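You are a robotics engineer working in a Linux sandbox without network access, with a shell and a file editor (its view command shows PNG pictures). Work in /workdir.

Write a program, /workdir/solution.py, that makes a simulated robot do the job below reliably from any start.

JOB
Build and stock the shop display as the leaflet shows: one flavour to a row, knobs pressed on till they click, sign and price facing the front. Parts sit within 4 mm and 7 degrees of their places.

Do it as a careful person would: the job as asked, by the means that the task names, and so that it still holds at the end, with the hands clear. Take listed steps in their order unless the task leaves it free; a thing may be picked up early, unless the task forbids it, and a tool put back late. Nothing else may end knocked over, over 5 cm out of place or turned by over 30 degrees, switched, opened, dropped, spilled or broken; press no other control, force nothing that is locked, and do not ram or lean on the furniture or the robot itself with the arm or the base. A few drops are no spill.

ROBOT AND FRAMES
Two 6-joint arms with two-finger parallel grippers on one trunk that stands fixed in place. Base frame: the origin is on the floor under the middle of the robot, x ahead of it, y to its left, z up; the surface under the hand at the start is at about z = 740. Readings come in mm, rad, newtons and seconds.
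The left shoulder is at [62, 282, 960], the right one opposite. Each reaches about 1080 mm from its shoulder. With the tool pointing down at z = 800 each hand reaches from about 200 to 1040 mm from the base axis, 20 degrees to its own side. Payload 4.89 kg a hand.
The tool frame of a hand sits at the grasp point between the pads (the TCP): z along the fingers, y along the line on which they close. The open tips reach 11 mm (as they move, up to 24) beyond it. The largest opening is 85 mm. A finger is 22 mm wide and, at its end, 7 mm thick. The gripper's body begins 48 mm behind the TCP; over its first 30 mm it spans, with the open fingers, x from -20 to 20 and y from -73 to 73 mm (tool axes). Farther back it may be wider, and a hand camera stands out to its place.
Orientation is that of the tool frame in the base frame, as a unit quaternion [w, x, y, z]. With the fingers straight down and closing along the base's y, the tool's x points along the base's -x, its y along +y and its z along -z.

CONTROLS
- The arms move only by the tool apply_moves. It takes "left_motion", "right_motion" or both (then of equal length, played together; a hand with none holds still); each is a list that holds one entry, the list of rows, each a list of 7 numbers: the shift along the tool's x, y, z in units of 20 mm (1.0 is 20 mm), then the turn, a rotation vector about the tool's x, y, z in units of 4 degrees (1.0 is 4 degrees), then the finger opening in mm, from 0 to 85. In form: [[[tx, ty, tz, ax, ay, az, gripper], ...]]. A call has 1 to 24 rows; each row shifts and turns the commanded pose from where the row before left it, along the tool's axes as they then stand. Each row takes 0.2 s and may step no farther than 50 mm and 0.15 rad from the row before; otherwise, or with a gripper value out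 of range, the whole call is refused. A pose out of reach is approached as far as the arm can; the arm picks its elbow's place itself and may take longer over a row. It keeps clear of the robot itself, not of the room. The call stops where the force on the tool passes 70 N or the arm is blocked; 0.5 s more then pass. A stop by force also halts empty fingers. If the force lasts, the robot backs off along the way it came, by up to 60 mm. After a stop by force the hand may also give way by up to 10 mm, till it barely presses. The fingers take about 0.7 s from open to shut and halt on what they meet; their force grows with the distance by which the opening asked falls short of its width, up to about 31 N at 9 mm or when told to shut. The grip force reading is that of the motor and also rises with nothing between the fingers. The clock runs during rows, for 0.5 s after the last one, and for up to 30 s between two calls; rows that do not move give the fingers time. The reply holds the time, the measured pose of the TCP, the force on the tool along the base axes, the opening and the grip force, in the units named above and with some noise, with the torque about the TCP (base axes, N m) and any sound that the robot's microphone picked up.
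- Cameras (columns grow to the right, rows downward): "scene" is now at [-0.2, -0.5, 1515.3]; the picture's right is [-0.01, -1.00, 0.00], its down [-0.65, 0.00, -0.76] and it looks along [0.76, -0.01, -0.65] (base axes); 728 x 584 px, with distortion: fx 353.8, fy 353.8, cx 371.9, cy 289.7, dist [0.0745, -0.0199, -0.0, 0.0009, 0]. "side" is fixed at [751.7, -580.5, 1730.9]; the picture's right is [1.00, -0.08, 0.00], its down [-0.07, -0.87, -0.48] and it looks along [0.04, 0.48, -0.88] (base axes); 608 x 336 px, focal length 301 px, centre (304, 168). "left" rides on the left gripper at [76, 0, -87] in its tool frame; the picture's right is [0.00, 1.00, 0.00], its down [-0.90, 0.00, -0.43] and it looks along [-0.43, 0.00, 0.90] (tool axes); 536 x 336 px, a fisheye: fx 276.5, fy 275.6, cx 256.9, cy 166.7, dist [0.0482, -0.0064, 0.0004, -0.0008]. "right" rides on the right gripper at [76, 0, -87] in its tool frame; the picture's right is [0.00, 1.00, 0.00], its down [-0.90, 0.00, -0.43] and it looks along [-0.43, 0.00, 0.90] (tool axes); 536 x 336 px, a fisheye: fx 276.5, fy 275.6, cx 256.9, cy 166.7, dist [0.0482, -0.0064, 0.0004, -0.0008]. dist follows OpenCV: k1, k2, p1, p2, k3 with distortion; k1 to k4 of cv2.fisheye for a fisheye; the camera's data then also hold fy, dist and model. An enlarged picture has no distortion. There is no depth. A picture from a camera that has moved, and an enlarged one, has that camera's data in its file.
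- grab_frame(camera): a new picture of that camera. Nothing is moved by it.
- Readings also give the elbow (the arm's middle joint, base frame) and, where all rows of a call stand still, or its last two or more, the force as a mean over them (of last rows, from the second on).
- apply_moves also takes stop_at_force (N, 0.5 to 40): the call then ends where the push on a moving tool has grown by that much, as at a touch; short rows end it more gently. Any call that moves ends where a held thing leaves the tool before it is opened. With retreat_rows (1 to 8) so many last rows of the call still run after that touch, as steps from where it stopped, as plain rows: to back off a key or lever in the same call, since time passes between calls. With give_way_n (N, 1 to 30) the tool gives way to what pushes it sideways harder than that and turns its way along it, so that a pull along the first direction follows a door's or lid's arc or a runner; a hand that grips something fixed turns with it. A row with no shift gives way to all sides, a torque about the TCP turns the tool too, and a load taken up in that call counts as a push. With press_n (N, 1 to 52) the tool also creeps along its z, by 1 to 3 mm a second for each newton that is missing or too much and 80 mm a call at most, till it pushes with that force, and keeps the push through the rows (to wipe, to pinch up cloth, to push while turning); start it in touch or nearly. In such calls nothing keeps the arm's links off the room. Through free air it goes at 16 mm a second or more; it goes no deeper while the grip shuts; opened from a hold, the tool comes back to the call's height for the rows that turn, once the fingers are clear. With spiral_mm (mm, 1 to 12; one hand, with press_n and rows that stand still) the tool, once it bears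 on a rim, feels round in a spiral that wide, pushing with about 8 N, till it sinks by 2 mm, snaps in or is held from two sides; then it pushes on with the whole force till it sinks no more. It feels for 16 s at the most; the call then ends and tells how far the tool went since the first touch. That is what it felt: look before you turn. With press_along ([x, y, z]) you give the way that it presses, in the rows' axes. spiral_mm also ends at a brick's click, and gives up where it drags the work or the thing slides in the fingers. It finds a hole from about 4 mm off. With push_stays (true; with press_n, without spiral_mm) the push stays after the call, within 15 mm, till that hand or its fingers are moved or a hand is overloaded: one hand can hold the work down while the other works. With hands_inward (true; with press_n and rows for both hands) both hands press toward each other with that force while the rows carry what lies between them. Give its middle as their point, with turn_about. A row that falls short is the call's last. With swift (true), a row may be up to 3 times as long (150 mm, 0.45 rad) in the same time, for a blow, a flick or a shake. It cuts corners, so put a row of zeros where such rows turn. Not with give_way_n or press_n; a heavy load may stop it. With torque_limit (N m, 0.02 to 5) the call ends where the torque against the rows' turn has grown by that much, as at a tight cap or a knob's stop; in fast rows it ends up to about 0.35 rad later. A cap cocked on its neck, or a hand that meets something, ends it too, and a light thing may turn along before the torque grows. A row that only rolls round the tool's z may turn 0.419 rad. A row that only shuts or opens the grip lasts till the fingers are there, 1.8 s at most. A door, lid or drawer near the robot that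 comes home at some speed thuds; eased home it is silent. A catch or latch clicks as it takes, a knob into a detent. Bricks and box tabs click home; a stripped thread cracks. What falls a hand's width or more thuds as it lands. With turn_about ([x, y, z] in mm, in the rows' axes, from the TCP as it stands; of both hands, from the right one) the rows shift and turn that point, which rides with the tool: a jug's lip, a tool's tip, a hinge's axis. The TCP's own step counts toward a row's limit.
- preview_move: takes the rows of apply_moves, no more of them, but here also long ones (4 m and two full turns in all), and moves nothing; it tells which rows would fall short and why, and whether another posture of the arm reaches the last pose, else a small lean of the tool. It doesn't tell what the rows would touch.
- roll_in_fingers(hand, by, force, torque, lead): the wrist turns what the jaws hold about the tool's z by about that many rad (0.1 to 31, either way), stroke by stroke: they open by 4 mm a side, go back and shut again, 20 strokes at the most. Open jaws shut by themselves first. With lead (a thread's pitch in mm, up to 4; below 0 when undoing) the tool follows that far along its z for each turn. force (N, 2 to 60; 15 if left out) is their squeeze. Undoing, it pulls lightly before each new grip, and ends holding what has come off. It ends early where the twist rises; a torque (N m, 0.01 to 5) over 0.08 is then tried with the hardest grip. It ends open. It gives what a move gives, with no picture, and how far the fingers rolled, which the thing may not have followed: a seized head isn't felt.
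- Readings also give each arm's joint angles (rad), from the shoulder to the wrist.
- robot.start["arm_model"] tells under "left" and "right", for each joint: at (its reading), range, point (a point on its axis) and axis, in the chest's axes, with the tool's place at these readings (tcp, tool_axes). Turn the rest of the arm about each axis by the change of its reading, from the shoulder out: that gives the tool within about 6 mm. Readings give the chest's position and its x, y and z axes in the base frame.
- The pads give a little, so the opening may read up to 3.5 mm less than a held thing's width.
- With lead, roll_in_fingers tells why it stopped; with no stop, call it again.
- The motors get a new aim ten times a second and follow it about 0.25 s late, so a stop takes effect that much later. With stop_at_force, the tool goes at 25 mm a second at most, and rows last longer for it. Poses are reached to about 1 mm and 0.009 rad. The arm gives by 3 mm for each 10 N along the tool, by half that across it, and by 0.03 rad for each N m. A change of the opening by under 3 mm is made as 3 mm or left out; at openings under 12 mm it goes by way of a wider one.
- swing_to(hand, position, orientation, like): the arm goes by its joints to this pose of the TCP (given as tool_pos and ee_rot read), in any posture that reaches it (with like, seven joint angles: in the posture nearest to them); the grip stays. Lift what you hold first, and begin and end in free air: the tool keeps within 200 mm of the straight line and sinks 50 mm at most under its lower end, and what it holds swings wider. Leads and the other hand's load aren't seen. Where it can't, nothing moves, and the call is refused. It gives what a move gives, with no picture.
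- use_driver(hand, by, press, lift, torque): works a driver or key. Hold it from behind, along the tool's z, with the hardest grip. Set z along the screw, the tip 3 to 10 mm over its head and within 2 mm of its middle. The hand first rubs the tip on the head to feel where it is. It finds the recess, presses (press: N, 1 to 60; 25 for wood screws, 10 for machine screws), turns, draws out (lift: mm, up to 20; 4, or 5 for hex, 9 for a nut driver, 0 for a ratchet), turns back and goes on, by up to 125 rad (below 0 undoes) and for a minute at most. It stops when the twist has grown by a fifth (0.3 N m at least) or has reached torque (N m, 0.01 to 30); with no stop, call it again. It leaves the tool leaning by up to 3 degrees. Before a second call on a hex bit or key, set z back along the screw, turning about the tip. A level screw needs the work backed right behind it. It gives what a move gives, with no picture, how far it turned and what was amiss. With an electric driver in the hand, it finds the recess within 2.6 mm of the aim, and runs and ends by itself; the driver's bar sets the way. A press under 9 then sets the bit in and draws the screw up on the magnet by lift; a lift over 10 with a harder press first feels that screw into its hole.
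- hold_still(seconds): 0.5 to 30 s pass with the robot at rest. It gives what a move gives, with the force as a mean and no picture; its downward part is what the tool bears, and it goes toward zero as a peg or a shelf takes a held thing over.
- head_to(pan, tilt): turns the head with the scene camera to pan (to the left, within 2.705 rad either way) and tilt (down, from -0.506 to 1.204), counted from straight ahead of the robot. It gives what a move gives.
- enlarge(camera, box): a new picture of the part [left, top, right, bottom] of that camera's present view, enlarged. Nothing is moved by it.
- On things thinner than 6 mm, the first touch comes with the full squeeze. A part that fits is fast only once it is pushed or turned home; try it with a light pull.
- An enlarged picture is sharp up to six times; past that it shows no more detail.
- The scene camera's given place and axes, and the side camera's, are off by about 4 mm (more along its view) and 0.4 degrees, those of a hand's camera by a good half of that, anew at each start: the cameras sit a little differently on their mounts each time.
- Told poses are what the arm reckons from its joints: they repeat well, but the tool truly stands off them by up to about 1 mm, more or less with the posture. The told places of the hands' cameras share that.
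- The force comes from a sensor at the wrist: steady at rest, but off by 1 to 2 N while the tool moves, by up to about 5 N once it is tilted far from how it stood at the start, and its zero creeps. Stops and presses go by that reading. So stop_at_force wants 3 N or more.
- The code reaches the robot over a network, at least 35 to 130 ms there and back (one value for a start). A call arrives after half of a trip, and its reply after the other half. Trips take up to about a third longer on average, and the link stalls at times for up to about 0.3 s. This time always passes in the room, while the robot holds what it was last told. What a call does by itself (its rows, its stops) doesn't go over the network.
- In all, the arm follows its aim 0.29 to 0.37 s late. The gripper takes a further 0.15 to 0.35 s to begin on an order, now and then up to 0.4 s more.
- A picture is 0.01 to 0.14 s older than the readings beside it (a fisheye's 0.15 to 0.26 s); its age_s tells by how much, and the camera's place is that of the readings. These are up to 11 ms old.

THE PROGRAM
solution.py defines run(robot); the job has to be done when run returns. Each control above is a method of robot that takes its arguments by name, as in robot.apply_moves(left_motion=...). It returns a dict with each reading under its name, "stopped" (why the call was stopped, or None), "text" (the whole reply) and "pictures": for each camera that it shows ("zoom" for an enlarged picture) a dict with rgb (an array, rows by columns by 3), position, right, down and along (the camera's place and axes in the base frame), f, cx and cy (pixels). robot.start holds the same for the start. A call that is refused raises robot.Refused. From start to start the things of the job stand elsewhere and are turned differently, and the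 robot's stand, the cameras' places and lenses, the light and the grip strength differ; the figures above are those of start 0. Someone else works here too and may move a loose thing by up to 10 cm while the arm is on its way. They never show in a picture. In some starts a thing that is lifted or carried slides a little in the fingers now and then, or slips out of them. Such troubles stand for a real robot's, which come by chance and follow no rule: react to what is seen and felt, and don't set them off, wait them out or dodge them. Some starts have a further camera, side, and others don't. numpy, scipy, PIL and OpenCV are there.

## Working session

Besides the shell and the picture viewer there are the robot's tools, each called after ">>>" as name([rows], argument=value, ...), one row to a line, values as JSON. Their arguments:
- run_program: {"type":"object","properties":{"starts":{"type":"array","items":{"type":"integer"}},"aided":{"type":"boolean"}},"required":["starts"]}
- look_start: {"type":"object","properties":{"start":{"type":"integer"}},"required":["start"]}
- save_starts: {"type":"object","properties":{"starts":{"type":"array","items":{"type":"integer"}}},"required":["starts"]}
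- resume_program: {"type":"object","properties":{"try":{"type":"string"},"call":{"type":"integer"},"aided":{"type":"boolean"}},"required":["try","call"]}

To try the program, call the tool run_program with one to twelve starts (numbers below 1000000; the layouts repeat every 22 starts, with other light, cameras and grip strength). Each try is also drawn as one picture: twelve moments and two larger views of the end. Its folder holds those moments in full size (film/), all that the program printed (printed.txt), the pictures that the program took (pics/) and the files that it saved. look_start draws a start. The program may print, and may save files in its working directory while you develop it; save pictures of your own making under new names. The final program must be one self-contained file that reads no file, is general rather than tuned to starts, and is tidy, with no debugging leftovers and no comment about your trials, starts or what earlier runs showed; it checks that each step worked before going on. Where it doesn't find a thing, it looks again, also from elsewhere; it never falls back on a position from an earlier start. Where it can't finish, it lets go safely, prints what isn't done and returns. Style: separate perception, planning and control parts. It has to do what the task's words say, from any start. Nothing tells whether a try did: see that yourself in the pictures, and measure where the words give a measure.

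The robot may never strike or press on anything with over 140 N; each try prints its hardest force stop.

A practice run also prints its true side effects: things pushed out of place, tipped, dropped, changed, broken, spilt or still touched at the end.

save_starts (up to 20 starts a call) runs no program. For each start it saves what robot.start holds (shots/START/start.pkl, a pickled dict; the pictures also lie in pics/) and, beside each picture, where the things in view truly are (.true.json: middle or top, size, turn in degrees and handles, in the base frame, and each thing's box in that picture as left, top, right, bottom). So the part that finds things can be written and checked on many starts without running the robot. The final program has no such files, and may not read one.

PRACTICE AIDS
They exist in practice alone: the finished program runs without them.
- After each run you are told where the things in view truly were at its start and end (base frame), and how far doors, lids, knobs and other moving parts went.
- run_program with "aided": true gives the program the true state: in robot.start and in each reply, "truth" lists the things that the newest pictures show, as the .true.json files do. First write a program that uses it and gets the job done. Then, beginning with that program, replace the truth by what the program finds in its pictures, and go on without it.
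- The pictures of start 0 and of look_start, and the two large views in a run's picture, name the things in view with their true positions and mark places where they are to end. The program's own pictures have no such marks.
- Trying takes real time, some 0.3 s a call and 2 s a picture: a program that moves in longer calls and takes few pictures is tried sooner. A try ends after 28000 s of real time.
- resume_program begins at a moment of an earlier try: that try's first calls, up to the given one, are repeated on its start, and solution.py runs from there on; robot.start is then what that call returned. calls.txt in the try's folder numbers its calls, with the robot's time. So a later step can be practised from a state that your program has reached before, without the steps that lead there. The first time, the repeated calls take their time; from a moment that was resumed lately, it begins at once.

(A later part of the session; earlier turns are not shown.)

```bash
cd /workdir && cat src/c_robot.py src/d_perception.py
```

```text
# ======================================================================================
# Model of the robot
# ======================================================================================

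UPPER_ARM, FOREARM, WRIST_LINK, TOOL_LINK, SIDE_OFFSET = 425.0, 392.0, 100.0, 241.9, 134.0
FULL_OPENING = 85.0
PAD_HALF_WIDTH = 11.0
CAMERA_IN_TOOL = make_pose((76.3, 0, -86.5), np.array([[0, -0.9026, -0.4305], [1, 0, 0],
                                                       [0, -0.4305, 0.9026]]))


def tool_poses(coordinates):
    """Poses from rows of x, y, z, yaw, roll and tilt.

    With all angles zero the fingers point down and close along y.  Tilt leans them about
    the line on which they close, away from the hand's camera.
    """
    coordinates = np.asarray(coordinates, float)
    rows = coordinates.reshape(-1, 6)
    poses = np.tile(np.eye(4), (len(rows), 1, 1))
    poses[:, :3, 3] = rows[:, :3]
    angles = np.c_[rows[:, 3:5], np.pi - rows[:, 5]]
    poses[:, :3, :3] = Rotation.from_euler("ZXY", angles).as_matrix()
    return poses.reshape(coordinates.shape[:-1] + (4, 4))


def tip_reach(opening):
    """How far the finger tips stand beyond the tool point."""
    return 24.7 - 0.97 * (57 - np.sqrt(57 ** 2 - (opening / 2 - 5) ** 2))


def finger_solids(opening):
    tip, face = tip_reach(opening), opening / 2
    solids = []
    for side in (-1, 1):
        knuckle = (0, side * (face + 26), tip - 50)
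        elbow = (0, side * (58 + 0.08 * opening), -63 - 0.25 * opening)
        solids += [box((-11, 11), (side * face, side * (face + 7.5)), (tip - 37.5, tip)),
                   box((-8, 8), (side * (face + 7.5), side * (face + 14)), (tip - 40, tip - 6)),
                   bar((0, side * (face + 8), tip - 38), (0, side * 14, -80), 34, 12),
                   bar((0, side * (face + 10), tip - 43), (0, side * (face + 33), tip - 51), 28, 12),
                   bar(knuckle, elbow, 28, 13)]
    return solids


HAND_SOLIDS = [box((-20, 20), (-26, 26), (-75, -48)),
               box((-20, 20), (-43, 43), (-102, -66)),
               box((-55, -30), (-17, 17), (-120, -83)),
               bar((36, 0, -121), (72, 0, -104), 11),
               box((-13, 13), (-17, 17), (-13, 13)).moved(shift(82, 0, -100) @ turn(EY * -25 * DEG)),
               cylinder(0, 0, (-297, -100), 78)]
CAMERA_GUARD = bar((22, 0, -72), (76, 0, -96), 30)  # fills the hollow between palm and camera


class Kinematics:
    """Closed-form postures and the outline of one six-joint arm."""

    def __init__(self, name, start):
        self.name = name
        self.inward = 1 if name == "right" else -1
        self.shoulder = np.add(start["chest position"], start["arm_model"][name]["point"][0])

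    def solve(self, poses):
        """The joints' centres and a few joint angles for a stack of tool poses."""
        along = poses[:, :3, 2]
        wrist = poses[:, :3, 3] - TOOL_LINK * along
        offset = wrist - self.shoulder
        distance = np.maximum(length(offset[:, :2]), SIDE_OFFSET + 1)
        heading = np.arctan2(offset[:, 1], offset[:, 0]) - self.inward * np.arcsin(SIDE_OFFSET / distance)
        ahead = np.stack([np.cos(heading), np.sin(heading), 0 * heading], -1)
        across = self.inward * np.cross(EZ, ahead)
        pitch = np.arctan2(dot(along, ahead), -along[:, 2])
        link = np.cos(pitch)[:, None] * ahead + np.sin(pitch)[:, None] * EZ
        forearm_end = wrist - WRIST_LINK * link - SIDE_OFFSET * across
        out, up = dot(forearm_end - self.shoulder, ahead), forearm_end[:, 2] - self.shoulder[2]
        stretch = np.hypot(out, up)
        cosine = (stretch ** 2 - UPPER_ARM ** 2 - FOREARM ** 2) / (2 * UPPER_ARM * FOREARM)
        bend = np.arccos(np.clip(cosine, -1, 1))
        lean = np.arctan2(out, up) - np.arctan2(FOREARM * np.sin(bend), UPPER_ARM + FOREARM * np.cos(bend))
        elbow = self.shoulder + UPPER_ARM * (np.sin(lean)[:, None] * ahead + np.cos(lean)[:, None] * EZ)
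        return dict(heading=heading, across=across, link=link, wrist=wrist, elbow=elbow,
                    forearm_end=forearm_end, stretch=stretch, splay=np.arcsin(dot(along, across)),
                    roll=np.arctan2(dot(poses[:, :3, 1], link), -dot(poses[:, :3, 0], link)))

    def slack(self, poses):
        """How many mm of reach are to spare; negative where a pose is out of reach."""
        joints = self.solve(poses)
        usable = (np.abs(joints["roll"]) < 166 * DEG) & (np.abs(joints["splay"]) < 62 * DEG)
        spare = np.minimum(UPPER_ARM + FOREARM - 9 - joints["stretch"], joints["stretch"] - 300)
        return np.where(usable, spare, -100.0)

    def coordinates(self, pose):
        """The row for tool_poses, with the yaw on the branch that the wrist can turn through."""
        yaw, roll, pitch = Rotation.from_matrix(pose[:3, :3]).as_euler("ZXY")
        heading = self.solve(pose[None])["heading"][0]
        return np.r_[pose[:3, 3], heading + wrap(yaw - heading), roll, wrap(np.pi - pitch)]

    def links(self, poses):
        """Start, end and radius of each link behind the hand."""
        joints = self.solve(poses)
        across, elbow, end = joints["across"], joints["elbow"], joints["forearm_end"]
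        return [(self.shoulder + 138 * across, elbow + 138 * across, 60),
                (elbow - 50 * across, elbow + 200 * across, 62),
                (elbow, end, 45),
                (end - 55 * across, end + SIDE_OFFSET * across, 42),
                (joints["wrist"] - (WRIST_LINK + 55) * joints["link"], joints["wrist"], 42)]

    def outline(self, pose, opening):
        hand = [solid.moved(pose) for solid in HAND_SOLIDS + finger_solids(opening)]
        return hand + [bar(a[0], b[0], 2 * radius) for a, b, radius in self.links(pose[None])]

    def link_spheres(self, poses):
        steps = np.linspace(0, 1, 6)[None, :, None]
        links = self.links(poses)[2:]
        centres = [a[:, None] + steps * (b - a)[:, None] for a, b, _ in links]
        return np.concatenate(centres, 1), np.repeat([radius + 4.0 for *_, radius in links], 6)


# ======================================================================================
# Perception: colours
# ======================================================================================

# Logs of red over green, of blue over green and of brightness, each relative to the table.
PALETTE = {"table": (0.0, 0.0, -0.1), "white": (0.15, -0.15, 0.2), "print": (0.13, -0.45, 0.1),
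           "wood": (0.31, -0.41, -0.05), "yellow": (0.35, -1.15, 0.0), "orange": (0.71, -0.85, -0.15),
           "red": (1.02, -0.23, -0.35), "brown": (0.48, -0.38, -0.7), "green": (0.11, -0.51, -0.88),
           "blue": (-0.15, 0.37, -0.55), "black": (0.16, -0.12, -0.9)}
SHADED = {"white": "table", "orange": "brown", "red": "brown", "brown": "black", "green": "black", "blue": "black"}
COLOUR_SPREAD = np.array([0.06, 0.1, 0.35], np.float32)


def colour_features(rgb):
    red, green, blue = np.moveaxis(cv2.GaussianBlur(rgb.astype(np.float32), (0, 0), 0.7) + 8, -1, 0)
    return np.log(np.stack([red / green, blue / green, red + green + blue], -1))


def table_tone(features, known=None):
    """The table's colour in a picture: near a known tone or, for a start, that of the bluest large patch."""
    pixels = features[::3, ::3].reshape(-1, 3)
    if known is None:
        lit = pixels[pixels[:, 2] > np.median(pixels[:, 2]) - 0.4]
        known = np.median(lit[np.argsort(lit[:, 0] - lit[:, 1])[:len(lit) // 6]], 0)
    alike = (length((pixels - known)[:, :2]) < 0.06) & (pixels[:, 2] > known[2] - 0.7)
    return np.median(pixels[alike], 0) if alike.mean() > 0.08 else known


class View:
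    """A picture without distortion, with the camera's pose and the solids in the way."""

    def __init__(self, camera, rgb, pose, focal, centre, blockers=(), tone=None):
        self.camera, self.rgb, self.pose = camera, rgb, pose
        self.focal, self.centre = focal, np.asarray(centre, float)
        self.blockers = blockers
        self.features = colour_features(rgb)
        self.tone = table_tone(self.features, tone)

    @property
    def eye(self):
        return self.pose[:3, 3]

    @cached_property
    def chances(self):
        """For each colour of the palette, how likely each pixel is to have it."""
        relative = (self.features - self.tone) / COLOUR_SPREAD
        fits = {}
        for name, colour in PALETTE.items():
            gap = relative - np.float32(colour) / COLOUR_SPREAD
            fits[name] = (1 + np.einsum("ijk,ijk->ij", gap, gap) / 4) ** -4
        total = sum(fits.values())
        return {name: fit / total for name, fit in fits.items()}

    @cached_property
    def smooth(self):
        return cv2.GaussianBlur(self.rgb.astype(np.float32), (0, 0), 0.8)

    def chance(self, colours, leniency=0.0):
        """How likely each pixel is to have one of the colours or, leniently, their shaded look."""
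        shades = {SHADED.get(colour, colour) for colour in colours} - set(colours) if leniency else ()
        return (sum(self.chances[colour] for colour in colours)
                + leniency * sum(self.chances[shade] for shade in shades))

    def project(self, points):
        local = (points - self.eye) @ self.pose[:3, :3]
        return local[..., :2] * self.focal / np.maximum(local[..., 2:], 1.0) + self.centre

    def rays(self, pixels):
        return np.c_[(pixels - self.centre) / self.focal, np.ones(len(pixels))] @ self.pose[:3, :3].T

    def on_level(self, pixels, height):
        rays = self.rays(pixels)
        return self.eye + rays * (height - self.eye[2]) / np.minimum(rays[:, 2:], -0.05)

    def shows(self, pixels, margin=0):
        height, width = self.rgb.shape[:2]
        return np.all((pixels >= margin) & (pixels < np.array([width, height]) - 1 - margin), -1)

    def hull(self, *point_sets):
        """Mask of the pixels inside the outline of any of the sets of points."""
        mask = np.zeros(self.rgb.shape[:2], np.uint8)
        for points in point_sets:
            if ((points - self.eye) @ self.pose[:3, 2]).min() > 5:
                cv2.fillConvexPoly(mask, cv2.convexHull(np.round(self.project(points)).astype(np.int32)), 1)
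        return mask > 0

    def outline(self, solids, grow=0.0):
        return self.hull(*[solid.grown(grow).corners() for solid in solids])

    def accounted_for(self, thing):
        """Mask of the pixels where a thing is expected and its colours show."""
        kind = thing.kind
        mask = self.outline(thing.solids(), 2.5)
        if mask.any() and not kind.contents:
            colours = {colour for solid in (kind.solids[0], *kind.labels) for colour in solid.colours}
            mask &= (self.chance(colours, 0.5) > 0.25) | self.outline(thing.solids()[1:] * (kind is not LEAFLET), 1.5)
        return mask


def stitch(views):
    """One view from several enlargements of the same camera's present view."""
    focal = min(view.focal for view in views)
    spans = [(np.array([[0, 0], view.rgb.shape[1::-1]]) - view.centre) * focal / view.focal for view in views]
    low, high = np.min(spans, (0, 1)), np.max(spans, (0, 1))
    size = tuple(int(side) for side in high - low)
    canvas = np.zeros(size[::-1] + (3,), np.uint8)
    for view in views:
        scale = focal / view.focal
        warp = np.c_[np.eye(2) * scale, -low - view.centre * scale]
        cv2.warpAffine(view.rgb, warp, size, canvas, cv2.INTER_LINEAR, cv2.BORDER_TRANSPARENT)
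    first = views[0]
    return View(first.camera, canvas, first.pose, focal, -low, first.blockers, first.tone)


def find_table(view):
    """Corners of the table top, from the largest patch of its colour."""
    mask = (view.chances["table"] > 0.6) & ~view.outline(view.blockers, 15)
    mask = cv2.morphologyEx(mask.astype(np.uint8), cv2.MORPH_OPEN, np.ones((5, 5), np.uint8))
    contour = max(cv2.findContours(mask, cv2.RETR_EXTERNAL, cv2.CHAIN_APPROX_NONE)[0], key=cv2.contourArea)
    points = view.on_level(contour[:, 0], TABLE)[:, :2]
    return cv2.boxPoints(cv2.minAreaRect(points.astype(np.float32))).astype(float)


def inside_by(polygon, points):
    """How far each point lies inside a convex polygon."""
    sides = unit(np.roll(polygon, -1, 0) - polygon)
    normals = np.c_[-sides[:, 1], sides[:, 0]]
    normals *= np.sign(dot(normals, polygon.mean(0) - polygon))[:, None]
    return (points[..., :2] @ normals.T - dot(normals, polygon)).min(-1)


# ======================================================================================
# Perception: finding parts by their colours
# ======================================================================================

def surface_samples(solid, count, random):
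    """Points spread over a solid's faces, a little in from their edges, and their normals."""
    half = solid.half
    inner = np.maximum(half - 1.5 - max(solid.fillets) / 2, 0.5 * half)
    areas = np.array([half[1] * half[2], half[0] * half[2], half[0] * half[1]])
    axes = random.choice(3, count, p=areas / areas.sum())
    normals = np.eye(3)[axes] * random.choice((-1, 1), (count, 1))
    points = random.uniform(-1, 1, (count, 3))
    if solid.round:
        outward = unit(random.normal(size=(count, 3)) * (1, 1, 0))
        points[:, :2] = outward[:, :2] * np.sqrt(random.uniform(size=(count, 1)))
        normals = np.where(axes[:, None] < 2, outward, normals)
        points[axes < 2, :2] = 0
    else:
        points *= 1 - np.abs(normals)
    points = np.where(np.abs(normals) == 1, 0, points) * inner + normals * half
    return transform(solid.pose, points), normals @ solid.pose[:3, :3].T


def palettes_of(kind):
    return sorted({solid.colours for solid in (*kind.solids, *kind.labels, *kind.contents) if solid.colours})


@lru_cache(maxsize=None)
def pattern_of(kind, upright):
    """Points on a kind's surface with their normals, and the palette to expect at each."""
    random = np.random.default_rng(0)
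    coloured = [solid for solid in (*kind.solids, *(() if upright else kind.contents)) if solid.colours]
    shares = np.array([np.sqrt(solid.half @ np.roll(solid.half, 1)) for solid in coloured])
    palettes, rows = palettes_of(kind), []
    for solid, share in zip(coloured, shares / shares.sum()):
        points, normals = surface_samples(solid, int(500 * share), random)
        layers = np.full(len(points), palettes.index(solid.colours))
        for label in kind.labels:
            layers[label.distance(points) < 0.05] = palettes.index(label.colours)
        neighbours = coloured if solid in kind.contents else kind.solids
        exposed = [other.distance(points) > 0.5 for other in neighbours if other is not solid]
        sunk = points - normals * (1 - np.abs(normals[:, 2:])) * min(2.0, 0.25 * solid.half.min())
        rows.append(np.c_[sunk, normals, layers][np.all(exposed + [layers >= 0], 0)])
    rows = random.permutation(np.vstack(rows))
    return rows[:, :3], rows[:, 3:6], rows[:, 6].astype(int)


@dataclass
class Match:
    """A pose, how well the colours bear it out (-1 to 1), and the share of the thing in view."""
< truncated lines 302-350 >
... yaw_step):
        for scale in (1, 1, 0.5, 0.5, 0.25, 0.25):
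            offsets = lattice((-step, 0, step), (-step, 0, step), np.unique((-yaw_step, 0, yaw_step)))
            spots = spot + offsets * scale
            scores = self.rate(resting(spots, rest))[0]
            spot = spots[scores > scores.max() - 0.3].mean(0)
        return spot

    def search(self, region, rest=np.eye(4)):
        """The best match with its middle inside a convex region."""
        size = np.ptp(transform(rest, self.kind.corners), axis=0)
        period = self.kind.period if rest[2, 2] ** 2 > 0.9 else 2 * np.pi
        step = np.clip(np.sqrt(size[0] * size[1]) / 9, 4, 16)
        yaw_step = min(1.6 * step / size[:2].max(), 0.3) if period else 0
        xs, ys = (np.arange(low, high, step) for low, high in zip(region.min(0), region.max(0)))
        places = lattice(xs, ys)
        middles = np.c_[places, np.full(len(places), TABLE + transform(rest, self.kind.middle)[2])]
        worthwhile = self.promising(middles, 0.6 * size.max()) | bool(self.kind.contents and rest[2, 2] < -0.5)
        places = places[(inside_by(region, places) > 0) & worthwhile & ~hidden(self.screens, self.view.eye, middles, 8.0)]
        if not len(places):
            return Match(None, -1.0, 0.0)
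        yaws = np.arange(0, period, yaw_step) if period else np.zeros(1)
        spots = np.c_[np.repeat(places, len(yaws), 0), np.tile(yaws, len(places))]
        spots = self.best_of(spots, rest, 5)
        if period > np.pi:
            spots = np.vstack([spots, spots + (0, 0, np.pi)])
        poses = resting(np.array([self.polish(spot, rest, step / 2, yaw_step / 2) for spot in spots]), rest)
        return self.judge(poses[np.argmax(self.rate(poses)[0])])

    def near(self, pose):
        """The best match within a few mm of a pose."""
        spot = np.r_[pose[:2, 3], 0.0]
        rest = shift(-spot[0], -spot[1], -TABLE) @ pose
        spot = self.polish(spot, rest, 3.0, 4 / self.kind.size.max() if self.kind.period else 0.0)
        return self.judge(resting(spot[None], rest)[0])

    def judge(self, pose):
        net, cast, possible = np.ravel(self.rate(pose[None]))
        return Match(pose, net / possible, cast / possible)


def mark_shows(views, kind, pose):
    """Up to 1 where the views show a kind's dark mark where a pose has it, down to -1 where they don't."""
    total = 0.0
    for view in views if kind.mark else ():
        dark, plain = (transform(pose, points) for points in kind.mark[:2])
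        facing = dot(pose[:3, :3] @ kind.mark[2], unit(view.eye - dark.mean(0)))
        darker, plainer = (sample(view.smooth, view.project(points)[None])[..., 1].mean() + 4 for points in (dark, plain))
        total += np.clip(4 * facing - 1, 0, 1) * np.clip(10 * np.log(plainer / darker) - 1, -1, 1)
    return total / len(views)


def appearance(matchers, pose):
    """How well the colours in several views bear out a pose, from -1 to 1; one half where nothing of it shows."""
    matches = [matcher.judge(pose) for matcher in matchers]
    return (sum(match.score for match in matches) + 0.1) / (sum(match.share for match in matches) + 0.2)


def tumble(matchers, pose):
    """The pose near a given one, at any height and tilt, that the colours in several views bear out best."""
    random, middle = np.random.default_rng(0), matchers[0].kind.middle
    doubt = np.r_[np.full(3, 7.0), np.full(3, min(0.3, 22 / matchers[0].kind.size.max()))]
    for scale in (1, 0.8, 0.6, 0.4, 0.25):
        steps = random.normal(size=(300, 6)) * doubt * scale
        frame = make_pose(transform(pose, middle))
        poses = frame @ small_motion(np.vstack([np.zeros(6), steps])) @ inverse(frame) @ pose
        rates = np.array([matcher.rate(poses, 150) for matcher in matchers])
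        best = np.argsort(-(rates[:, 0] / rates[:, 2]).sum(0)[1:])[:15]
        pose = frame @ small_motion(steps[best].mean(0)) @ inverse(frame) @ pose
    return pose


# ======================================================================================
# Perception: exact poses from edges
# ======================================================================================

SWELL_DOUBT = 0.6  # pixels by which blur may make all outlines look larger or smaller


def edge_rows(solid, step):
    """Points along a solid's edges, each edge being a tube as thick as its fillet.

    A row holds the point on the tube's axis, the tangent, the normals of the two faces
    that meet there, the tube's radius and the widths of the two faces.
    """
    half, rows = solid.half, []

    def add(points, tangents, first, second, radius, widths=(1e3, 1e3)):
        rows.append(np.column_stack((*np.broadcast_arrays(points, tangents, first, second),
                                     np.tile((radius, *widths), (len(points), 1)))))

    if solid.round:
        outward = ring(max(12, int(2 * np.pi * half[0] / step)))
        for end, fillet in zip((-EZ, EZ), solid.fillets):
            add(outward * (half[0] - fillet) + end * (half[2] - fillet), np.cross(EZ, outward),
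                outward, end, fillet)
        axis = spread(half[2] - max(solid.fillets) - 1, step)[:, None] * EZ
        for tangent in (EZ, -EZ):
            add(axis, tangent, 0.0, 0.0, half[0])
    else:
        fillet = solid.fillets[0]
        for axis in range(3):
            tangent, across, up = np.roll(np.eye(3), -axis, 0)
            along = spread(half[axis] - 1.5, step)[:, None] * tangent
            for first, second in itertools.product((across, -across), (up, -up)):
                add(along + (first + second) * (half - fillet), tangent, first, second, fillet,
                    (2 * half @ up, 2 * half @ across))
    rows = np.vstack(rows)
    rows[:, 3:12] = (rows[:, 3:12].reshape(-1, 3) @ solid.pose[:3, :3].T).reshape(-1, 9)
    rows[:, :3] = transform(solid.pose, rows[:, :3])
    return rows


@lru_cache(maxsize=None)
def edges_of(kind):
    """Edge rows of a kind: for each solid, and for the rim of each hollow."""
    step = np.clip(kind.size.max() / 40, 0.8, 4)
    flush = tuple(label.colours[0] for label in kind.labels if label.half[0] == kind.solids[0].half[0])
    groups = [(edge_rows(solid, step), solid.colours + flush * (solid is kind.solids[0]), False)
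              for solid in kind.solids]
    for hollow in kind.hollows:
        rows = edge_rows(hollow, step)
        on_top = np.maximum(rows[:, 8], rows[:, 11]) > 0.9
        groups.append((rows[on_top], hollow.colours, True))
    return groups


def visible_edges(rows, rim, eye):
    """Edge points seen from the eye, their normals across the line of sight, and which are outlines."""
    points, tangents, first, second = rows[:, :12].reshape(-1, 4, 3).transpose(1, 0, 2)
    toward = unit(eye - points)
    normals = unit(np.cross(tangents, toward))
    mantle = length(first) < 0.5
    facing = np.stack([dot(first, toward), dot(second, toward)])
    if rim:
        sides = np.where(first[:, 2:] > 0.9, second, first)
        return points, -normals * np.sign(dot(normals, sides))[:, None], toward[:, 2] > 0.2, np.zeros_like(mantle)
    crease = facing.min(0) > 0.1
    outline = mantle | (facing.prod(0) < 0)
    lit = np.where((facing[0] > facing[1])[:, None], first, second)
    normals *= np.where(mantle | (dot(normals, np.where(crease[:, None], lit, first + second)) > 0), 1, -1)[:, None]
    sine = np.where(mantle, rows[:, 12] / length(np.cross(eye - points, tangents)), 0)[:, None]
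    normals = normals * np.sqrt(1 - np.minimum(sine, 1) ** 2) + np.cross(normals, tangents) * sine
    bulge = np.where(crease[:, None], unit(first + second), normals)
    end_on = (np.abs(dot(tangents, toward)) > 0.985) | (sine[:, 0] > 0.8)
    apparent = facing * rows[:, 13:].T
    sliver = np.any((apparent > 0.7) & (apparent < 3.5), 0)  # its two edges could be mistaken for each other
    usable = (outline | (crease & (rows[:, 12] < 1.2))) & ~end_on & ~sliver
    return points + bulge * rows[:, 12:13], normals, usable, outline


def sample(image, pixels):
    return cv2.remap(image, pixels.astype(np.float32), None, cv2.INTER_LINEAR, borderMode=cv2.BORDER_REPLICATE)


def seek_edges(view, points, normals, outline, colours, rim, reach):
    """How far along its normal each edge point is seen, in mm, the size of a pixel, and a weight."""
    pixels = view.project(points)
    across = view.project(points + 0.1 * normals) - pixels
    sideways = view.project(points + 0.1 * np.cross(normals, unit(points - view.eye))) - pixels
    direction = unit(sideways)[:, ::-1] * (1, -1)
    direction *= np.sign(dot(direction, across))[:, None]
    pixel_size = 0.1 / dot(direction, across)
    step = np.maximum(reach / pixel_size, 2.5) / 16
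    steps = np.arange(-17, 18)
    line = pixels[:, None] + (step[:, None] * steps)[..., None] * direction[:, None]
    nudge = (np.maximum(step, 0.8)[:, None] * direction)[:, None]
    change = sample(view.smooth, line + nudge) - sample(view.smooth, line - nudge)
    contrast = np.maximum(-change.sum(-1) / 1.7, 0) if rim else length(change)
    merit = np.sqrt(contrast) * (1 - 0.6 * (steps / 17) ** 2)
    if colours:
        chance, aside = view.chance(colours, 0.6), (2.5 * direction)[:, None]
        within, beyond = sample(chance, line - aside), sample(chance, line + aside)
        merit *= (0.1 + within) * np.where(outline[:, None], 1 - 0.6 * beyond, 0.3 + 0.7 * beyond)
    peaks = (contrast[:, 1:-1] >= contrast[:, :-2]) & (contrast[:, 1:-1] > contrast[:, 2:])
    merit = merit[:, 1:-1] * peaks
    best, index = merit.argmax(1) + 1, np.arange(len(points))
    before, peak, after = (contrast[index, best + k] for k in (-1, 0, 1))
    between = np.clip(0.5 * (after - before) / np.maximum(2 * peak - before - after, 1e-6), -0.5, 0.5)
    weight = np.clip(merit.max(1) / 2.5 - 0.3, 0, 1)
    return (steps[best] + between) * step * pixel_size, pixel_size, weight


def measure_edges(view, thing, others, reach):
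    """Rows of point, normal, offset, pixel size and weight for a thing's edges that are in view."""
    eye, found = transform(inverse(thing.pose), view.eye), []
    for part, (rows, _, rim) in enumerate(edges_of(thing.kind)):
        points, normals, usable, outline = visible_edges(rows, rim, eye)
        siblings = [solid for k, solid in enumerate(thing.kind.solids) if solid.colours and k != part]
        siblings += thing.kind.contents * (part == 0 and not thing.upright)
        usable &= ~hidden(siblings, eye, points + 1.5 * unit(eye - points), -0.3)
        points, normals = transform(thing.pose, points), normals @ thing.pose[:3, :3].T
        usable &= view.shows(view.project(points), 5)
        found.append(np.c_[points, normals, outline, np.full(len(points), part)][usable])
    found = np.vstack(found)
    probes = found[:, :3] + 1.5 * unit(view.eye - found[:, :3])
    found = found[~(hidden(others, view.eye, probes, 0.3) | hidden(view.blockers, view.eye, probes, 1.0))]
    result = [np.zeros((0, 10))]
    for part, (_, colours, rim) in enumerate(edges_of(thing.kind)):
        rows = found[found[:, 7] == part]
        if len(rows):
            seen = seek_edges(view, rows[:, :3], rows[:, 3:6], rows[:, 6] > 0, colours, rim, reach)
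            result.append(np.column_stack((rows[:, :6],) + seen + (rows[:, 7],)))
    return np.vstack(result)


def sensitivity(frame, points, normals):
    """How far each point moves along its normal with a small motion of a frame."""
    points, normals = transform(inverse(frame), points), normals @ frame[:3, :3]
    return np.c_[normals, np.cross(points, normals)]


@dataclass(eq=False)
class Unknown:
    """Things that move as one, and how far they may be off along and about a frame's axes."""
    things: list
    frame: np.ndarray
    doubt: tuple
    agreement: float = 0.0
    count: int = 0

    @property
    def borne_out(self):
        return self.count >= 20 and self.agreement > 0.45

    def move(self, step):
        motion = self.frame @ small_motion(step) @ inverse(self.frame)
        for thing in self.things:
            thing.pose = motion @ thing.pose
        self.frame = motion @ self.frame


def fit_edges(views, unknowns, things, reach=5.0, cameras=None):
    """Moves the unknowns till their edges lie on those in the views.

    The things are all that may stand in the way.  cameras gives, by name, the doubt in
    the mounting of each camera that is to be fitted as well.
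    """
    cameras = cameras or {}
    doubts = np.r_[np.ravel([unknown.doubt for unknown in unknowns] + list(cameras.values())), SWELL_DOUBT]
    columns = {key: slice(6 * k, 6 * k + 6) for k, key in enumerate(list(unknowns) + list(cameras))}
    total = np.zeros(len(doubts))
    for reach in np.maximum(reach * np.array([1, 0.8, 0.55, 0.35, 0.22, 0.15, 0.15]), 0.7):
        blocks = []
        for unknown in unknowns:
            agreeing = []
            for view in views:
                rows = np.vstack([measure_edges(view, thing, opaque_solids(things, thing), reach)
                                  for thing in unknown.things])
                offsets, pixel_sizes, weights = rows[:, 6:9].T
                slopes = np.zeros((len(rows), len(doubts)))
                slopes[:, columns[unknown]] = sensitivity(unknown.frame, rows[:, :3], rows[:, 3:6])
                if view.camera in cameras:
                    slopes[:, columns[view.camera]] = -sensitivity(view.pose, rows[:, :3], rows[:, 3:6])
                slopes[:, -1] = pixel_sizes
                noise = np.hypot(0.4 * pixel_sizes, 0.12)
                trust = weights / noise ** 2 * min(1.0, 40 / max(weights.sum(), 1))
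                blocks.append(np.c_[slopes, offsets, trust, np.maximum(1.5 * noise, 0.2 * reach)])
                agreeing.append((np.abs(offsets) < 3 * noise) & (weights > 0.2))
            agreeing = np.concatenate(agreeing)
            unknown.count, unknown.agreement = len(agreeing), agreeing.sum() / max(len(agreeing), 1)
        step = robust_step(np.vstack(blocks), doubts, total)
        total[:-1] += step[:-1]
        for unknown in unknowns:
            unknown.move(step[columns[unknown]])
        for view in views:
            if view.camera in cameras:
                view.pose = view.pose @ small_motion(step[columns[view.camera]])


def opaque_solids(things, but):
    return [solid for thing in things if thing is not but for solid in thing.solids() if solid.colours]


def robust_step(rows, doubts, so_far):
    """Least squares step for rows of slopes, offset, trust and scale, with outliers played down."""
    slopes, (offsets, trust, scales) = rows[:, :-3], rows[:, -3:].T
    step = np.zeros(len(doubts))
    for widening in (4, 2, 1, 1):
        weights = trust / (1 + ((offsets - slopes @ step) / (widening * scales)) ** 2)
        step = np.linalg.solve(slopes.T @ (slopes * weights[:, None]) + np.diag(doubts ** -2.0),
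                               slopes.T @ (weights * offsets) - so_far / doubts ** 2)
    return step
```

```bash
cd /workdir && sed -n 178,236p src/d_perception.py; cat src/d_world.py
```

```text
    return rows[:, :3], rows[:, 3:6], rows[:, 6].astype(int)


@dataclass
class Match:
    """A pose, how well the colours bear it out (-1 to 1), and the share of the thing in view."""
    pose: np.ndarray
    score: float
    share: float

    @property
    def good(self):
        return self.share > 0.4 and self.score > max(0.25, 0.42 * self.share)


class Matcher:
    """Rates poses of one kind by the colours in a view, but for covered pixels and places behind screens."""

    def __init__(self, view, kind, covered, screens=()):
        self.view, self.kind, self.screens = view, kind, screens
        unknown = covered | (view.rgb.max(-1) == 0)
        votes = [np.where(unknown, 0, 2 * view.chance(colours, 0.35) - 1) for colours in palettes_of(kind)]
        self.votes = np.pad(np.array(votes, np.float32), ((0, 0), (1, 1), (1, 1)))
        self.main_colour = (view.chance(kind.solids[0].colours) > 0.6) & ~unknown

    def rate(self, poses, count=None):
        """For each pose: votes for it less those against, votes cast, and votes possible."""
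        points, normals, layers = (part[:count] for part in pattern_of(self.kind, poses[0, 2, 2] > 0.8))
        points, normals = transform(poses, points), normals @ np.swapaxes(poses[:, :3, :3], 1, 2)
        weights = np.maximum(dot(normals, unit(self.view.eye - points)) - 0.1, 0)
        limits = np.array(self.votes.shape[:0:-1]) - 1
        pixels = np.clip(self.view.project(points) + 1.5, 0, limits).astype(int)
        votes = self.votes[layers, pixels[..., 1], pixels[..., 0]]
        return dot(weights, votes), dot(weights, votes != 0), weights.sum(1) + 1e-6

    def promising(self, points, radius):
        """Whether enough of the kind's main colour shows around each point."""
        sums = cv2.integral(self.main_colour.astype(np.uint8))
        scale = self.view.focal / length(points - self.view.eye)
        pixels, limits = self.view.project(points), self.main_colour.shape[::-1]
        (left, top), (right, bottom) = (np.clip(pixels + side * radius * scale[:, None], 0, limits).astype(int).T
                                        for side in (-1, 1))
        found = sums[bottom, right] + sums[top, left] - sums[top, right] - sums[bottom, left]
        return found / scale ** 2 > 0.5 * np.prod(np.sort(self.kind.solids[0].half)[::2])

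    def best_of(self, spots, rest, keep):
        """The best few rows of x, y and yaw, sifted with more and more of the pattern."""
        for count in (16, 60, None):
            scores = np.concatenate([self.rate(resting(part, rest), count)[0]
                                     for part in np.array_split(spots, len(spots) // 20000 + 1)])
            order = np.argsort(-scores)[:max(len(spots) // 12, 150) if count else keep]
            spots = spots[order]
        return spots

    def polish(self, spot, rest, step, yaw_step):
        for scale in (1, 1, 0.5, 0.5, 0.25, 0.25):
            offsets = lattice((-step, 0, step), (-step, 0, step), np.unique((-yaw_step, 0, yaw_step)))
            spots = spot + offsets * scale
            scores = self.rate(resting(spots, rest))[0]


# ======================================================================================
# Perception: the cameras, and what is known of the work
# ======================================================================================

UNTUNED_DOUBT = (30.0, 30.0, 20.0, 0.01, 0.01, 0.15)
ROUGH_DOUBT = (30.0, 30.0, 0.05, 1e-3, 1e-3, 0.15)
FLAT_DOUBT = (6.0, 6.0, 0.05, 1e-3, 1e-3, 0.08)
SEATED_DOUBT = (1.0, 1.0, 0.4, 0.004, 0.004, 0.005)
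FREE_DOUBT = (4.0, 4.0, 4.0, 0.08, 0.08, 0.08)
GRIPPED_DOUBT = (0.6, 0.5, 0.5, 0.004, 0.006, 0.01)
SLID_DOUBT = (0.8, 0.5, 5.0, 0.004, 0.03, 0.01)
TWISTED_DOUBT = (5.0, 0.8, 5.0, 0.01, 0.15, 0.03)
HEAD_DOUBT = (2.0, 2.0, 4.0, 0.002, 0.002, 0.002)
MOUNT_DOUBT = {"left": (2.5, 2.5, 3.5, 0.005, 0.005, 0.005), "right": (2.5, 2.5, 3.5, 0.005, 0.005, 0.005),
               "scene": (20.0, 20.0, 20.0, 0.02, 0.02, 0.02)}


def camera_pose(picture):
    axes = np.c_[picture["right"], picture["down"], picture["along"]]
    return make_pose(picture["position"], Rotation.from_matrix(axes).as_matrix())


def sight_base(view, region):
    """The base as a camera that isn't tuned yet sees it within a region, or None."""
    match = Matcher(view, BASE, view.outline(view.blockers, 3.0)).search(region)
    if not match.good:
        return None
    unknowns = [Unknown([Thing(BASE, pose)], pose, UNTUNED_DOUBT) for pose in BASE.twins(match.pose)]
    for unknown in unknowns:
        fit_edges([view], [unknown], unknown.things, 8.0)
    best = max(unknowns, key=lambda unknown: unknown.agreement)
    note("sighted", view.camera, best.things[0].pose[:3, 3], *[unknown.agreement for unknown in unknowns])  #D
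    return best.things[0] if best.borne_out else None


class Eyes:
    """Takes the pictures and keeps each camera's mounting error and colour cast."""

    def __init__(self, robot, arms):
        self.robot, self.arms = robot, arms
        self.lenses = robot.start["pictures"]
        self.mounts = {camera: np.eye(4) for camera in MOUNT_DOUBT}
        self.tones = dict.fromkeys(MOUNT_DOUBT)

    def enlarge(self, camera, low, high):
        limits = self.lenses[camera]["rgb"].shape[1::-1]
        frame = [int(edge) for edge in np.clip([low, high], 0, limits).ravel()]
        picture = self.robot.enlarge(camera=camera, box=frame)["pictures"]["zoom"]
        blockers = [solid for arm in self.arms for solid in arm.solids()]
        view = View(camera, picture["rgb"], camera_pose(picture) @ self.mounts[camera], picture["f"],
                    (picture["cx"], picture["cy"]), blockers, self.tones[camera])
        self.tones[camera] = view.tone
        snapshot(view)  #D
        return view

    def from_hand(self, arm, half_width=185):
        lens = self.lenses[arm.name]
        return self.enlarge(arm.name, (lens["cx"] - half_width, 0), (lens["cx"] + half_width, 2 * lens["cy"]))

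    def from_head(self, points):
        lens = self.lenses["scene"]
        local = transform(inverse(camera_pose(lens)), points)
        slopes = local[:, :2] / local[:, 2:]
        squares = dot(slopes, slopes)[:, None]
        pixels = slopes * (1 + lens["dist"][0] * squares + lens["dist"][1] * squares ** 2) * lens["f"]
        pixels += (lens["cx"], lens["cy"])
        return self.enlarge("scene", pixels.min(0) - 4, pixels.max(0) + 4)

    def overview(self):
        """The whole table top, seen from the head."""
        return stitch([self.from_head(lattice((540, 1200), (y - 260, y + 260), (TABLE, TABLE + 120)))
                       for y in (-60, -500, 380)])

    def line_up(self, view, seen, pose):
        """Corrects a camera's mounting so that what it saw in one pose stands in another."""
        corrected = pose @ inverse(seen) @ view.pose
        self.mounts[view.camera] = self.mounts[view.camera] @ inverse(view.pose) @ corrected
        view.pose = corrected

    def calibrate(self, base, head_view, hand_views):
        """Finds how the cameras really sit from several views of the base; tells if that worked."""
        region, views = circle(base.pose[:, 3], 50), hand_views + [head_view]
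        if not (from_hand := first_of(sight_base(view, region) for view in hand_views)):
            return False
        base.pose = on_table(from_hand.pose)
        if from_head := sight_base(head_view, region):
            seen = min(BASE.twins(from_head.pose), key=lambda pose: misfit(BASE, pose, base.pose)[1])
            self.line_up(head_view, seen, base.pose)
        told = {view.camera: view.pose for view in views}
        unknown = Unknown([base], base.pose, FLAT_DOUBT)
        fit_edges(views, [unknown], [base], 10.0, {camera: MOUNT_DOUBT[camera] for camera in told})
        note("calibration", unknown.agreement)  #D
        if unknown.agreement < 0.7:
            return False
        for camera, pose in {view.camera: view.pose for view in views}.items():
            self.mounts[camera] = self.mounts[camera] @ inverse(told[camera]) @ pose
        return True


class World:
    """What is known of the table, the loose parts and the display."""

    def __init__(self):
        self.table = None
        self.things = []
        self.steps = leaflet_steps()
        self.places = [place for step in self.steps for place in step]
        self.held = None
        self.upset = False  # whether parts may have fallen

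    @property
    def base(self):
        return next((thing for thing in self.things if thing.kind is BASE), None)

    def next_place(self):
        return next((place for place in self.places if not place.thing), None)

    def fitted(self):
        return [place.thing for place in self.places if place.thing]

    def display(self):
        return [self.base] + self.fitted()

    def display_span(self, height=220):
        return transform(self.base.pose, lattice((-145, 145), (-120, 120), (0, height)))

    def loose(self, *kinds):
        taken = self.fitted() + [self.held]
        return [thing for thing in self.things if thing not in taken and (not kinds or thing.kind in kinds)]

    def astray(self):
        """The loose parts that don't stand on the table."""
        return [thing for thing in self.loose() if thing.pose[2, 2] < np.cos(6 * DEG) or thing.pose[2, 3] > TABLE + 6]

    def missing(self):
        return [kind for kind, count in KIT.items() if sum(thing.kind is kind for thing in self.things) < count]

    def others(self, *things):
        return [thing for thing in self.things if thing not in things]

    def forget(self, thing, fallen=False):
        self.things.remove(thing)
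        self.upset |= fallen or not thing.upright
        for place in self.places:
            if place.thing is thing:
                place.thing = None

    def goal(self, place):
        """The pose for a part, allowing for the play of the parts that carry it."""
        due, found = [], []
        for support in place.supports:
            if support.thing:
                marks = np.outer((-PEG_X, PEG_X) if support.kind is SHELF else (0,), EX)
                due.append(transform(support.pose, marks))
                seen = transform(inverse(self.base.pose) @ support.thing.pose, marks)
                found.append(seen[np.argsort(seen[:, 0])])
        if not due:
            return self.base.pose @ place.pose
        due, found = np.vstack(due), np.vstack(found)
        twist = np.arctan2(*(found[-1] - found[0])[1::-1]) if len(due) > 1 else 0.0
        play = shift(*(found - due).mean(0)[:2]) @ turn(EZ * twist, due.mean(0))
        return self.base.pose @ play @ place.pose

    def covered(self, view, but=(), margin=3.0):
        """Mask of the pixels that the robot and the known things account for."""
        return np.any([view.outline(view.blockers, margin)] + [view.accounted_for(thing) for thing in self.others(*but)], 0)

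    def matcher(self, view, kind, but=()):
        covered = self.covered(view, but)
        if kind is LEAFLET:
            covered |= ~view.hull(np.c_[self.table, np.full(4, TABLE)])
        return Matcher(view, kind, covered, solids_of(self.loose(LEAFLET)))

    def levels(self):
        """Outline and height over the table of each surface on which a part can land."""
        levels = [(self.table, 0.0)]
        for board in self.others(self.held):
            if board.kind in (BASE, SHELF):
                top = board.solids()[0].corners()[[1, 3, 7, 5]]
                floors = [hollow.moved(board.pose) for hollow in board.kind.hollows[:len(POCKET_XS)]]
                levels += [(top[:, :2], top[0, 2] - TABLE)]
                levels += [(circle(floor.pose[:, 3], floor.half[0]), floor.lowest() - TABLE) for floor in floors]
        return levels

    def find(self, view, kind):
        """One more part of a kind that stands on the table in a view, or None."""
        match = self.matcher(view, kind).search(self.table)
        thing = Thing(kind, match.pose, sure=not self.upset and kind is not PRICE)
        if match.good and kind is LEAFLET:
            self.refine(view, thing, match.pose, ROUGH_DOUBT, 40.0)
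        if match.good and (kind is LEAFLET or self.refine(view, thing, match.pose)) and self.has_room(thing):
            note("found", kind.name, thing.pose[:3, 3], match.score, match.share)  #D
            return thing
        return None

    def find_missing(self, view):
        """Looks for the parts whose whereabouts aren't known; returns those found."""
        known = len(self.things)
        for kind in self.missing():
            while kind in self.missing() and (thing := self.find(view, kind)):
                self.things.append(thing)
        return self.things[known:]

    def strays(self, view):
        """Points where a view shows something unknown, first those with the colours of the missing parts."""
        rows, columns = np.indices(view.rgb.shape[:2])
        ground = view.on_level(np.c_[columns.ravel(), rows.ravel()], TABLE)
        over_work = (inside_by(self.table, ground) > 8).reshape(rows.shape) | view.outline(solids_of(self.display()))
        known = self.covered(view, margin=8.0) | view.outline(solids_of(self.loose(LEAFLET)), 8.0)
        strange = over_work & ~known & (view.chances["table"] < 0.3) & (view.rgb.max(-1) > 0)
        strange = cv2.morphologyEx(strange.astype(np.uint8), cv2.MORPH_OPEN, np.ones((4, 4), np.uint8))
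        count, patches, _, centres = cv2.connectedComponentsWithStats(strange)
        colours = {colour for kind in self.missing() for colour in kind.solids[0].colours}
        weights = np.bincount(patches.ravel(), (0.2 + view.chance(colours)).ravel())
        found = []
        for patch in range(1, count):
            ray = view.on_level(centres[[patch] * 40], TABLE + np.linspace(170, 14, 40)[:, None])
            free = clearance(solids_of(self.things), ray[:, None], np.array([8.0])) > 0
            point = ray[max(np.cumprod(free).sum() - 1, 0)]
            found.append((weights[patch] * (length(point - view.eye) / view.focal) ** 2, point))
        return [point for area, point in sorted(found, key=lambda stray: -stray[0]) if area > 90]

    def resting_poses(self, matchers, point):
        """The likeliest poses for a part near a point: resting on a surface, or in the place that is next."""
        kind, place = matchers[0].kind, self.next_place()
        region, levels = circle(point, 45 + kind.size.max() / 4), self.levels()
        heights = {round(height) for outline, height in levels if inside_by(outline, point) > -40}
        options = []
        for rest in kind.rests:
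            matches = [matcher.search(region, raised(rest, height)) for height in heights for matcher in matchers]
            rated = [(appearance(matchers, match.pose), match.pose) for match in matches if match.good]
            options += sorted(rated, key=lambda option: -option[0])[:2 + (len(heights) > 2)]
        poses = [pose for looks, pose in options if looks > max(option[0] for option in options) - 0.3]
        if place and place.kind is kind and length((point - self.goal(place)[:3, 3])[:2]) < 50 + kind.size.max() / 2:
            poses += [raised(self.goal(place), height) for height in (0, place.depth / 2, place.depth)]
        return poses

    def try_pose(self, views, matchers, thing, doubt):
        """Fits a thing from the pose that it is given; tells how well the views then bear it out, or 0."""
        unknown = Unknown([thing], make_pose(thing.middle()), doubt)
        fit_edges(views, [unknown], self.things, 4.0)
        looks = appearance(matchers, thing.pose)
        note("  lies", thing.kind.name, thing.middle(), thing.pose[2, 2], unknown.agreement, unknown.count, looks, mark_shows(views, thing.kind, thing.pose))  #D
        if not unknown.borne_out or looks < 0.35 or not self.has_room(thing):
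            return 0.0
        return unknown.agreement + looks + self.likelihood(views, thing)

    def identify(self, views, head_view, point, kind, hints=()):
        """How well the views bear out a part of a kind near a point, lying any way, and that part or None."""
        matchers, from_head = [self.matcher(view, kind) for view in views], self.matcher(head_view, kind)
        starts, best = self.resting_poses(matchers, point) + list(hints), (1.15, None)
        if any(from_head.judge(pose).good for start in starts for pose in kind.twins(start)):
            matchers.append(from_head)
        for start in starts:
            for guess, doubt, handicap in ((start, FLAT_DOUBT, 0.0), (tumble(matchers, start), FREE_DOUBT, 0.14)):
                for pose in kind.twins(guess):
                    thing = Thing(kind, pose)
                    merit = self.try_pose(views, matchers, thing, doubt) - handicap
                    if merit > best[0]:
                        best = (merit, Thing(kind, self.settled(kind, thing.pose)))
        return best

    @staticmethod
    def likelihood(views, thing):
        """What speaks for the way up that a part is thought to be: its mark, and that few parts land on their heads."""
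        return 0.4 * mark_shows(views, thing.kind, thing.pose) + 0.03 * thing.upright - 0.1 * (thing.pose[2, 2] < -0.5)

    def settled(self, kind, pose):
        """A pose with any slight tilt or height over a surface taken out."""
        up, middle = pose[:3, 2], transform(pose, kind.middle)
        if up[2] < np.cos(5 * DEG):
            return pose
        pose = turn(swing(up, EZ), middle) @ pose
        drop = min((TABLE + height - pose[2, 3] for _, height in self.levels()), key=abs)
        return raised(pose, drop * (abs(drop) < 2.5))

    def check_side(self, view, thing):
        """Corrects which way round a part is by its label's colours, and which way up by its mark."""
        matcher = self.matcher(view, thing.kind, [thing])
        twins = [Thing(thing.kind, pose) for pose in thing.kind.twins(thing.pose)]
        scores = [matcher.near(twin.pose).score for twin in twins]
        likely = [twin for twin, score in zip(twins, scores) if score > max(scores) - 0.2]
        note("side", thing.kind.name, np.array(scores) * 10, np.array([self.likelihood([view], twin) for twin in twins]) * 10)  #D
        thing.pose = max(likely, key=lambda twin: self.likelihood([view], twin)).pose

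    def refine(self, view, thing, start, doubt=FLAT_DOUBT, reach=4.0):
        """Fits a thing to its edges, from a pose and at that height; tells how well they agree, or 0."""
        before, thing.pose = thing.pose, start
        unknown = Unknown([thing], make_pose(start[:3, 3]), doubt)
        fit_edges([view], [unknown], self.things, reach)
        if not unknown.borne_out:
            thing.pose = before
        return unknown.agreement * unknown.borne_out

    def has_room(self, thing):
        """Whether a thing sinks no deeper into the others, their pins apart, than into a pocket."""
        spheres = thing.kind.spheres
        bodies = [solid for solid in solids_of(self.others(thing)) if solid.half[0] > 4.5]
        return clearance(bodies, transform(thing.pose[None], spheres[:, :3]), spheres[:, 3])[0] > -POCKET_DEPTH - 1.5

    def still_there(self, view, thing, exact):
        """Whether a view shows a part where it was, or None if it doesn't tell."""
        pose, match = thing.pose, self.matcher(view, thing.kind, [thing]).near(thing.pose)
        if not exact and match.good and length((match.pose - pose)[:3, 3]) < 7:
            return True
        agreement = self.refine(view, thing, pose)
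        if agreement < 0.7 and match.good:
            fitted, thing.pose = thing.pose, match.pose
            if self.refine(view, thing, match.pose) < agreement:
                thing.pose = fitted
        if agreement or match.good:
            return True
        note("not seen", thing.kind.name, thing.pose[:2, 3], match.score, match.share)  #D
        body = view.outline(thing.solids()[:1]) & ~view.outline(view.blockers, 3.0)
        bare = view.chances["table"][body].sum() / (body.sum() + 50)
        return False if bare > 0.7 or (match.share > 0.5 and (match.score < -0.3 or bare > 0.25)) else None

    def check_loose(self, view, around=None):
        """Checks the loose parts in a view and looks for any that are gone; returns those seen."""
        things = [thing for thing in self.loose()
                  if thing.kind not in (LEAFLET, BASE) and view.shows(view.project(thing.middle()))]
        if around is not None:
            things = [thing for thing in things if length((thing.middle() - around)[:2]) < 110 + thing.kind.size[0] / 2]
        seen = self.find_missing(view)
        answers = [self.still_there(view, thing, around is not None) for thing in things]
        for thing, answer in zip(things, answers):
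            if answer is False:
                self.forget(thing)
            elif answer:
                seen.append(thing)
        return seen + (self.find_missing(view) if False in answers else [])

    def fit_display(self, views, reach=5.0):
        """Fits the base and all that stands on it as one; tells whether it was seen there."""
        things = self.display()
        before = [thing.pose for thing in things]
        unknown = Unknown(things, self.base.pose, FLAT_DOUBT)
        heads = {"scene": HEAD_DOUBT} if len({view.camera == "scene" for view in views}) > 1 else {}
        fit_edges(views, [unknown], self.things, reach, heads)
        note("display", (self.base.pose - before[0])[:3, 3], unknown.agreement, unknown.count)  #D
        if not unknown.borne_out:
            for thing, pose in zip(things, before):
                thing.pose = pose
        return bool(unknown.borne_out)

    def fit_seated(self, views, things):
        """Fits parts of the display within their play."""
        for thing in things:
            before, unknown = thing.pose, Unknown([thing], thing.pose, SEATED_DOUBT)
            fit_edges(views, [unknown], self.things, 1.8)
            note("  seat", thing.kind.name, unknown.agreement, unknown.count, delta(before, before, thing.pose))  #D
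            if not unknown.borne_out:
                thing.pose = before

    def fit_anew(self, views, thing, frame, guesses, lowest=-np.inf):
        """Fits a thing from guesses: each a motion of a frame, a doubt and a handicap, the likeliest first.

        Returns the number of the guess that was borne out best, or None, and its agreement.
        """
        expected, best = thing.pose, (-1.0, None, 0.0, thing.pose)
        for number, (motion, doubt, handicap) in enumerate(guesses):
            if best[0] > 0.95 - handicap:
                break
            thing.pose = frame @ motion @ inverse(frame) @ expected
            unknown = Unknown([thing], frame @ motion, doubt)
            fit_edges(views, [unknown], self.things, np.clip(1.2 * max(doubt), 2, 5))
            note("  fit", thing.kind.name, unknown.agreement, unknown.count, delta(frame, expected, thing.pose))  #D
            if unknown.borne_out and thing.pose[2, 3] > lowest and unknown.agreement - handicap > best[0]:
                best = (unknown.agreement - handicap, number, unknown.agreement, thing.pose)
        _, number, agreement, thing.pose = best
        return number, agreement

    def fit_held(self, views, tool):
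        """Fits the part in a hand; tells whether it was seen, and whether it has slid."""
        closing = unit(tool[:3, 1] * (1, 1, 0))
        frame = make_pose(transform(tool, EZ * 14), np.c_[np.cross(closing, EZ), closing, EZ])
        twists = np.array([0, -12, 12]) / self.held.kind.size.max()
        guesses = [(shift(), GRIPPED_DOUBT, 0.0), (shift(z=-6), SLID_DOUBT, 0.14), (shift(z=-12), SLID_DOUBT, 0.17)]
        guesses += [(turn(EY * angle), TWISTED_DOUBT, 0.18) for angle in twists] + [(shift(z=4), SLID_DOUBT, 0.2)]
        number, _ = self.fit_anew(views, self.held, frame, guesses)
        return number is not None, bool(number)

    def fit_placed(self, views, thing):
        """Fits a part that should be in its place; tells whether it was seen, and whether it surely sits."""
        frame = make_pose(thing.pose[:3, 3], self.base.pose[:3, :3])
        motions = [shift(), shift(z=5), shift(z=11)] + [shift(*(6 * way + 7 * EZ)) for way in ring(4)]
        guesses = [(shift(), SEATED_DOUBT, 0.0)] + [(motion, FREE_DOUBT, 0.12) for motion in motions]
        number, agreement = self.fit_anew(views, thing, frame, guesses, thing.pose[2, 3] - 2)
        return number is not None, number == 0 and agreement > 0.65

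    def in_place(self, thing, place):
        distance, angle = misfit(thing.kind, thing.pose, self.base.pose @ place.pose)
        if distance < 30: note("seated", place.name, distance, angle / DEG, (inverse(self.base.pose @ place.pose) @ thing.pose)[:3, 3])  #D
        return distance < 3.2 and angle < 5 * DEG

    def display_stands(self, view):
        """Whether the head's view shows the display where it is thought to be."""
        things = [Thing(thing.kind, thing.pose) for thing in self.display()]
        unknown = Unknown(things, self.base.pose, FLAT_DOUBT)
        fit_edges([view], [unknown], things + self.others(*self.display()), 5.0)
        return unknown.borne_out and misfit(BASE, things[0].pose, self.base.pose)[0] < 4

    def find_display(self, view):
        """Looks for the display around where it last stood; tells whether it was found."""
        things, pose = self.display(), self.base.pose
        solids = [solid.moved(inverse(pose)) for solid in solids_of(things)]
        matcher = self.matcher(view, Kind("display", solids, 2 * np.pi), things)
        match = matcher.search(circle(pose[:, 3], 150))
        if not match.good:
            return False
        found = min((match.pose, match.pose @ turn(EZ * np.pi)), key=lambda option: misfit(BASE, option, pose)[1])
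        self.move_display(found)
        return self.fit_display([view], 8.0)

    def move_display(self, pose):
        motion = on_table(pose) @ inverse(self.base.pose)
        for thing in self.display():
            thing.pose = motion @ thing.pose
```

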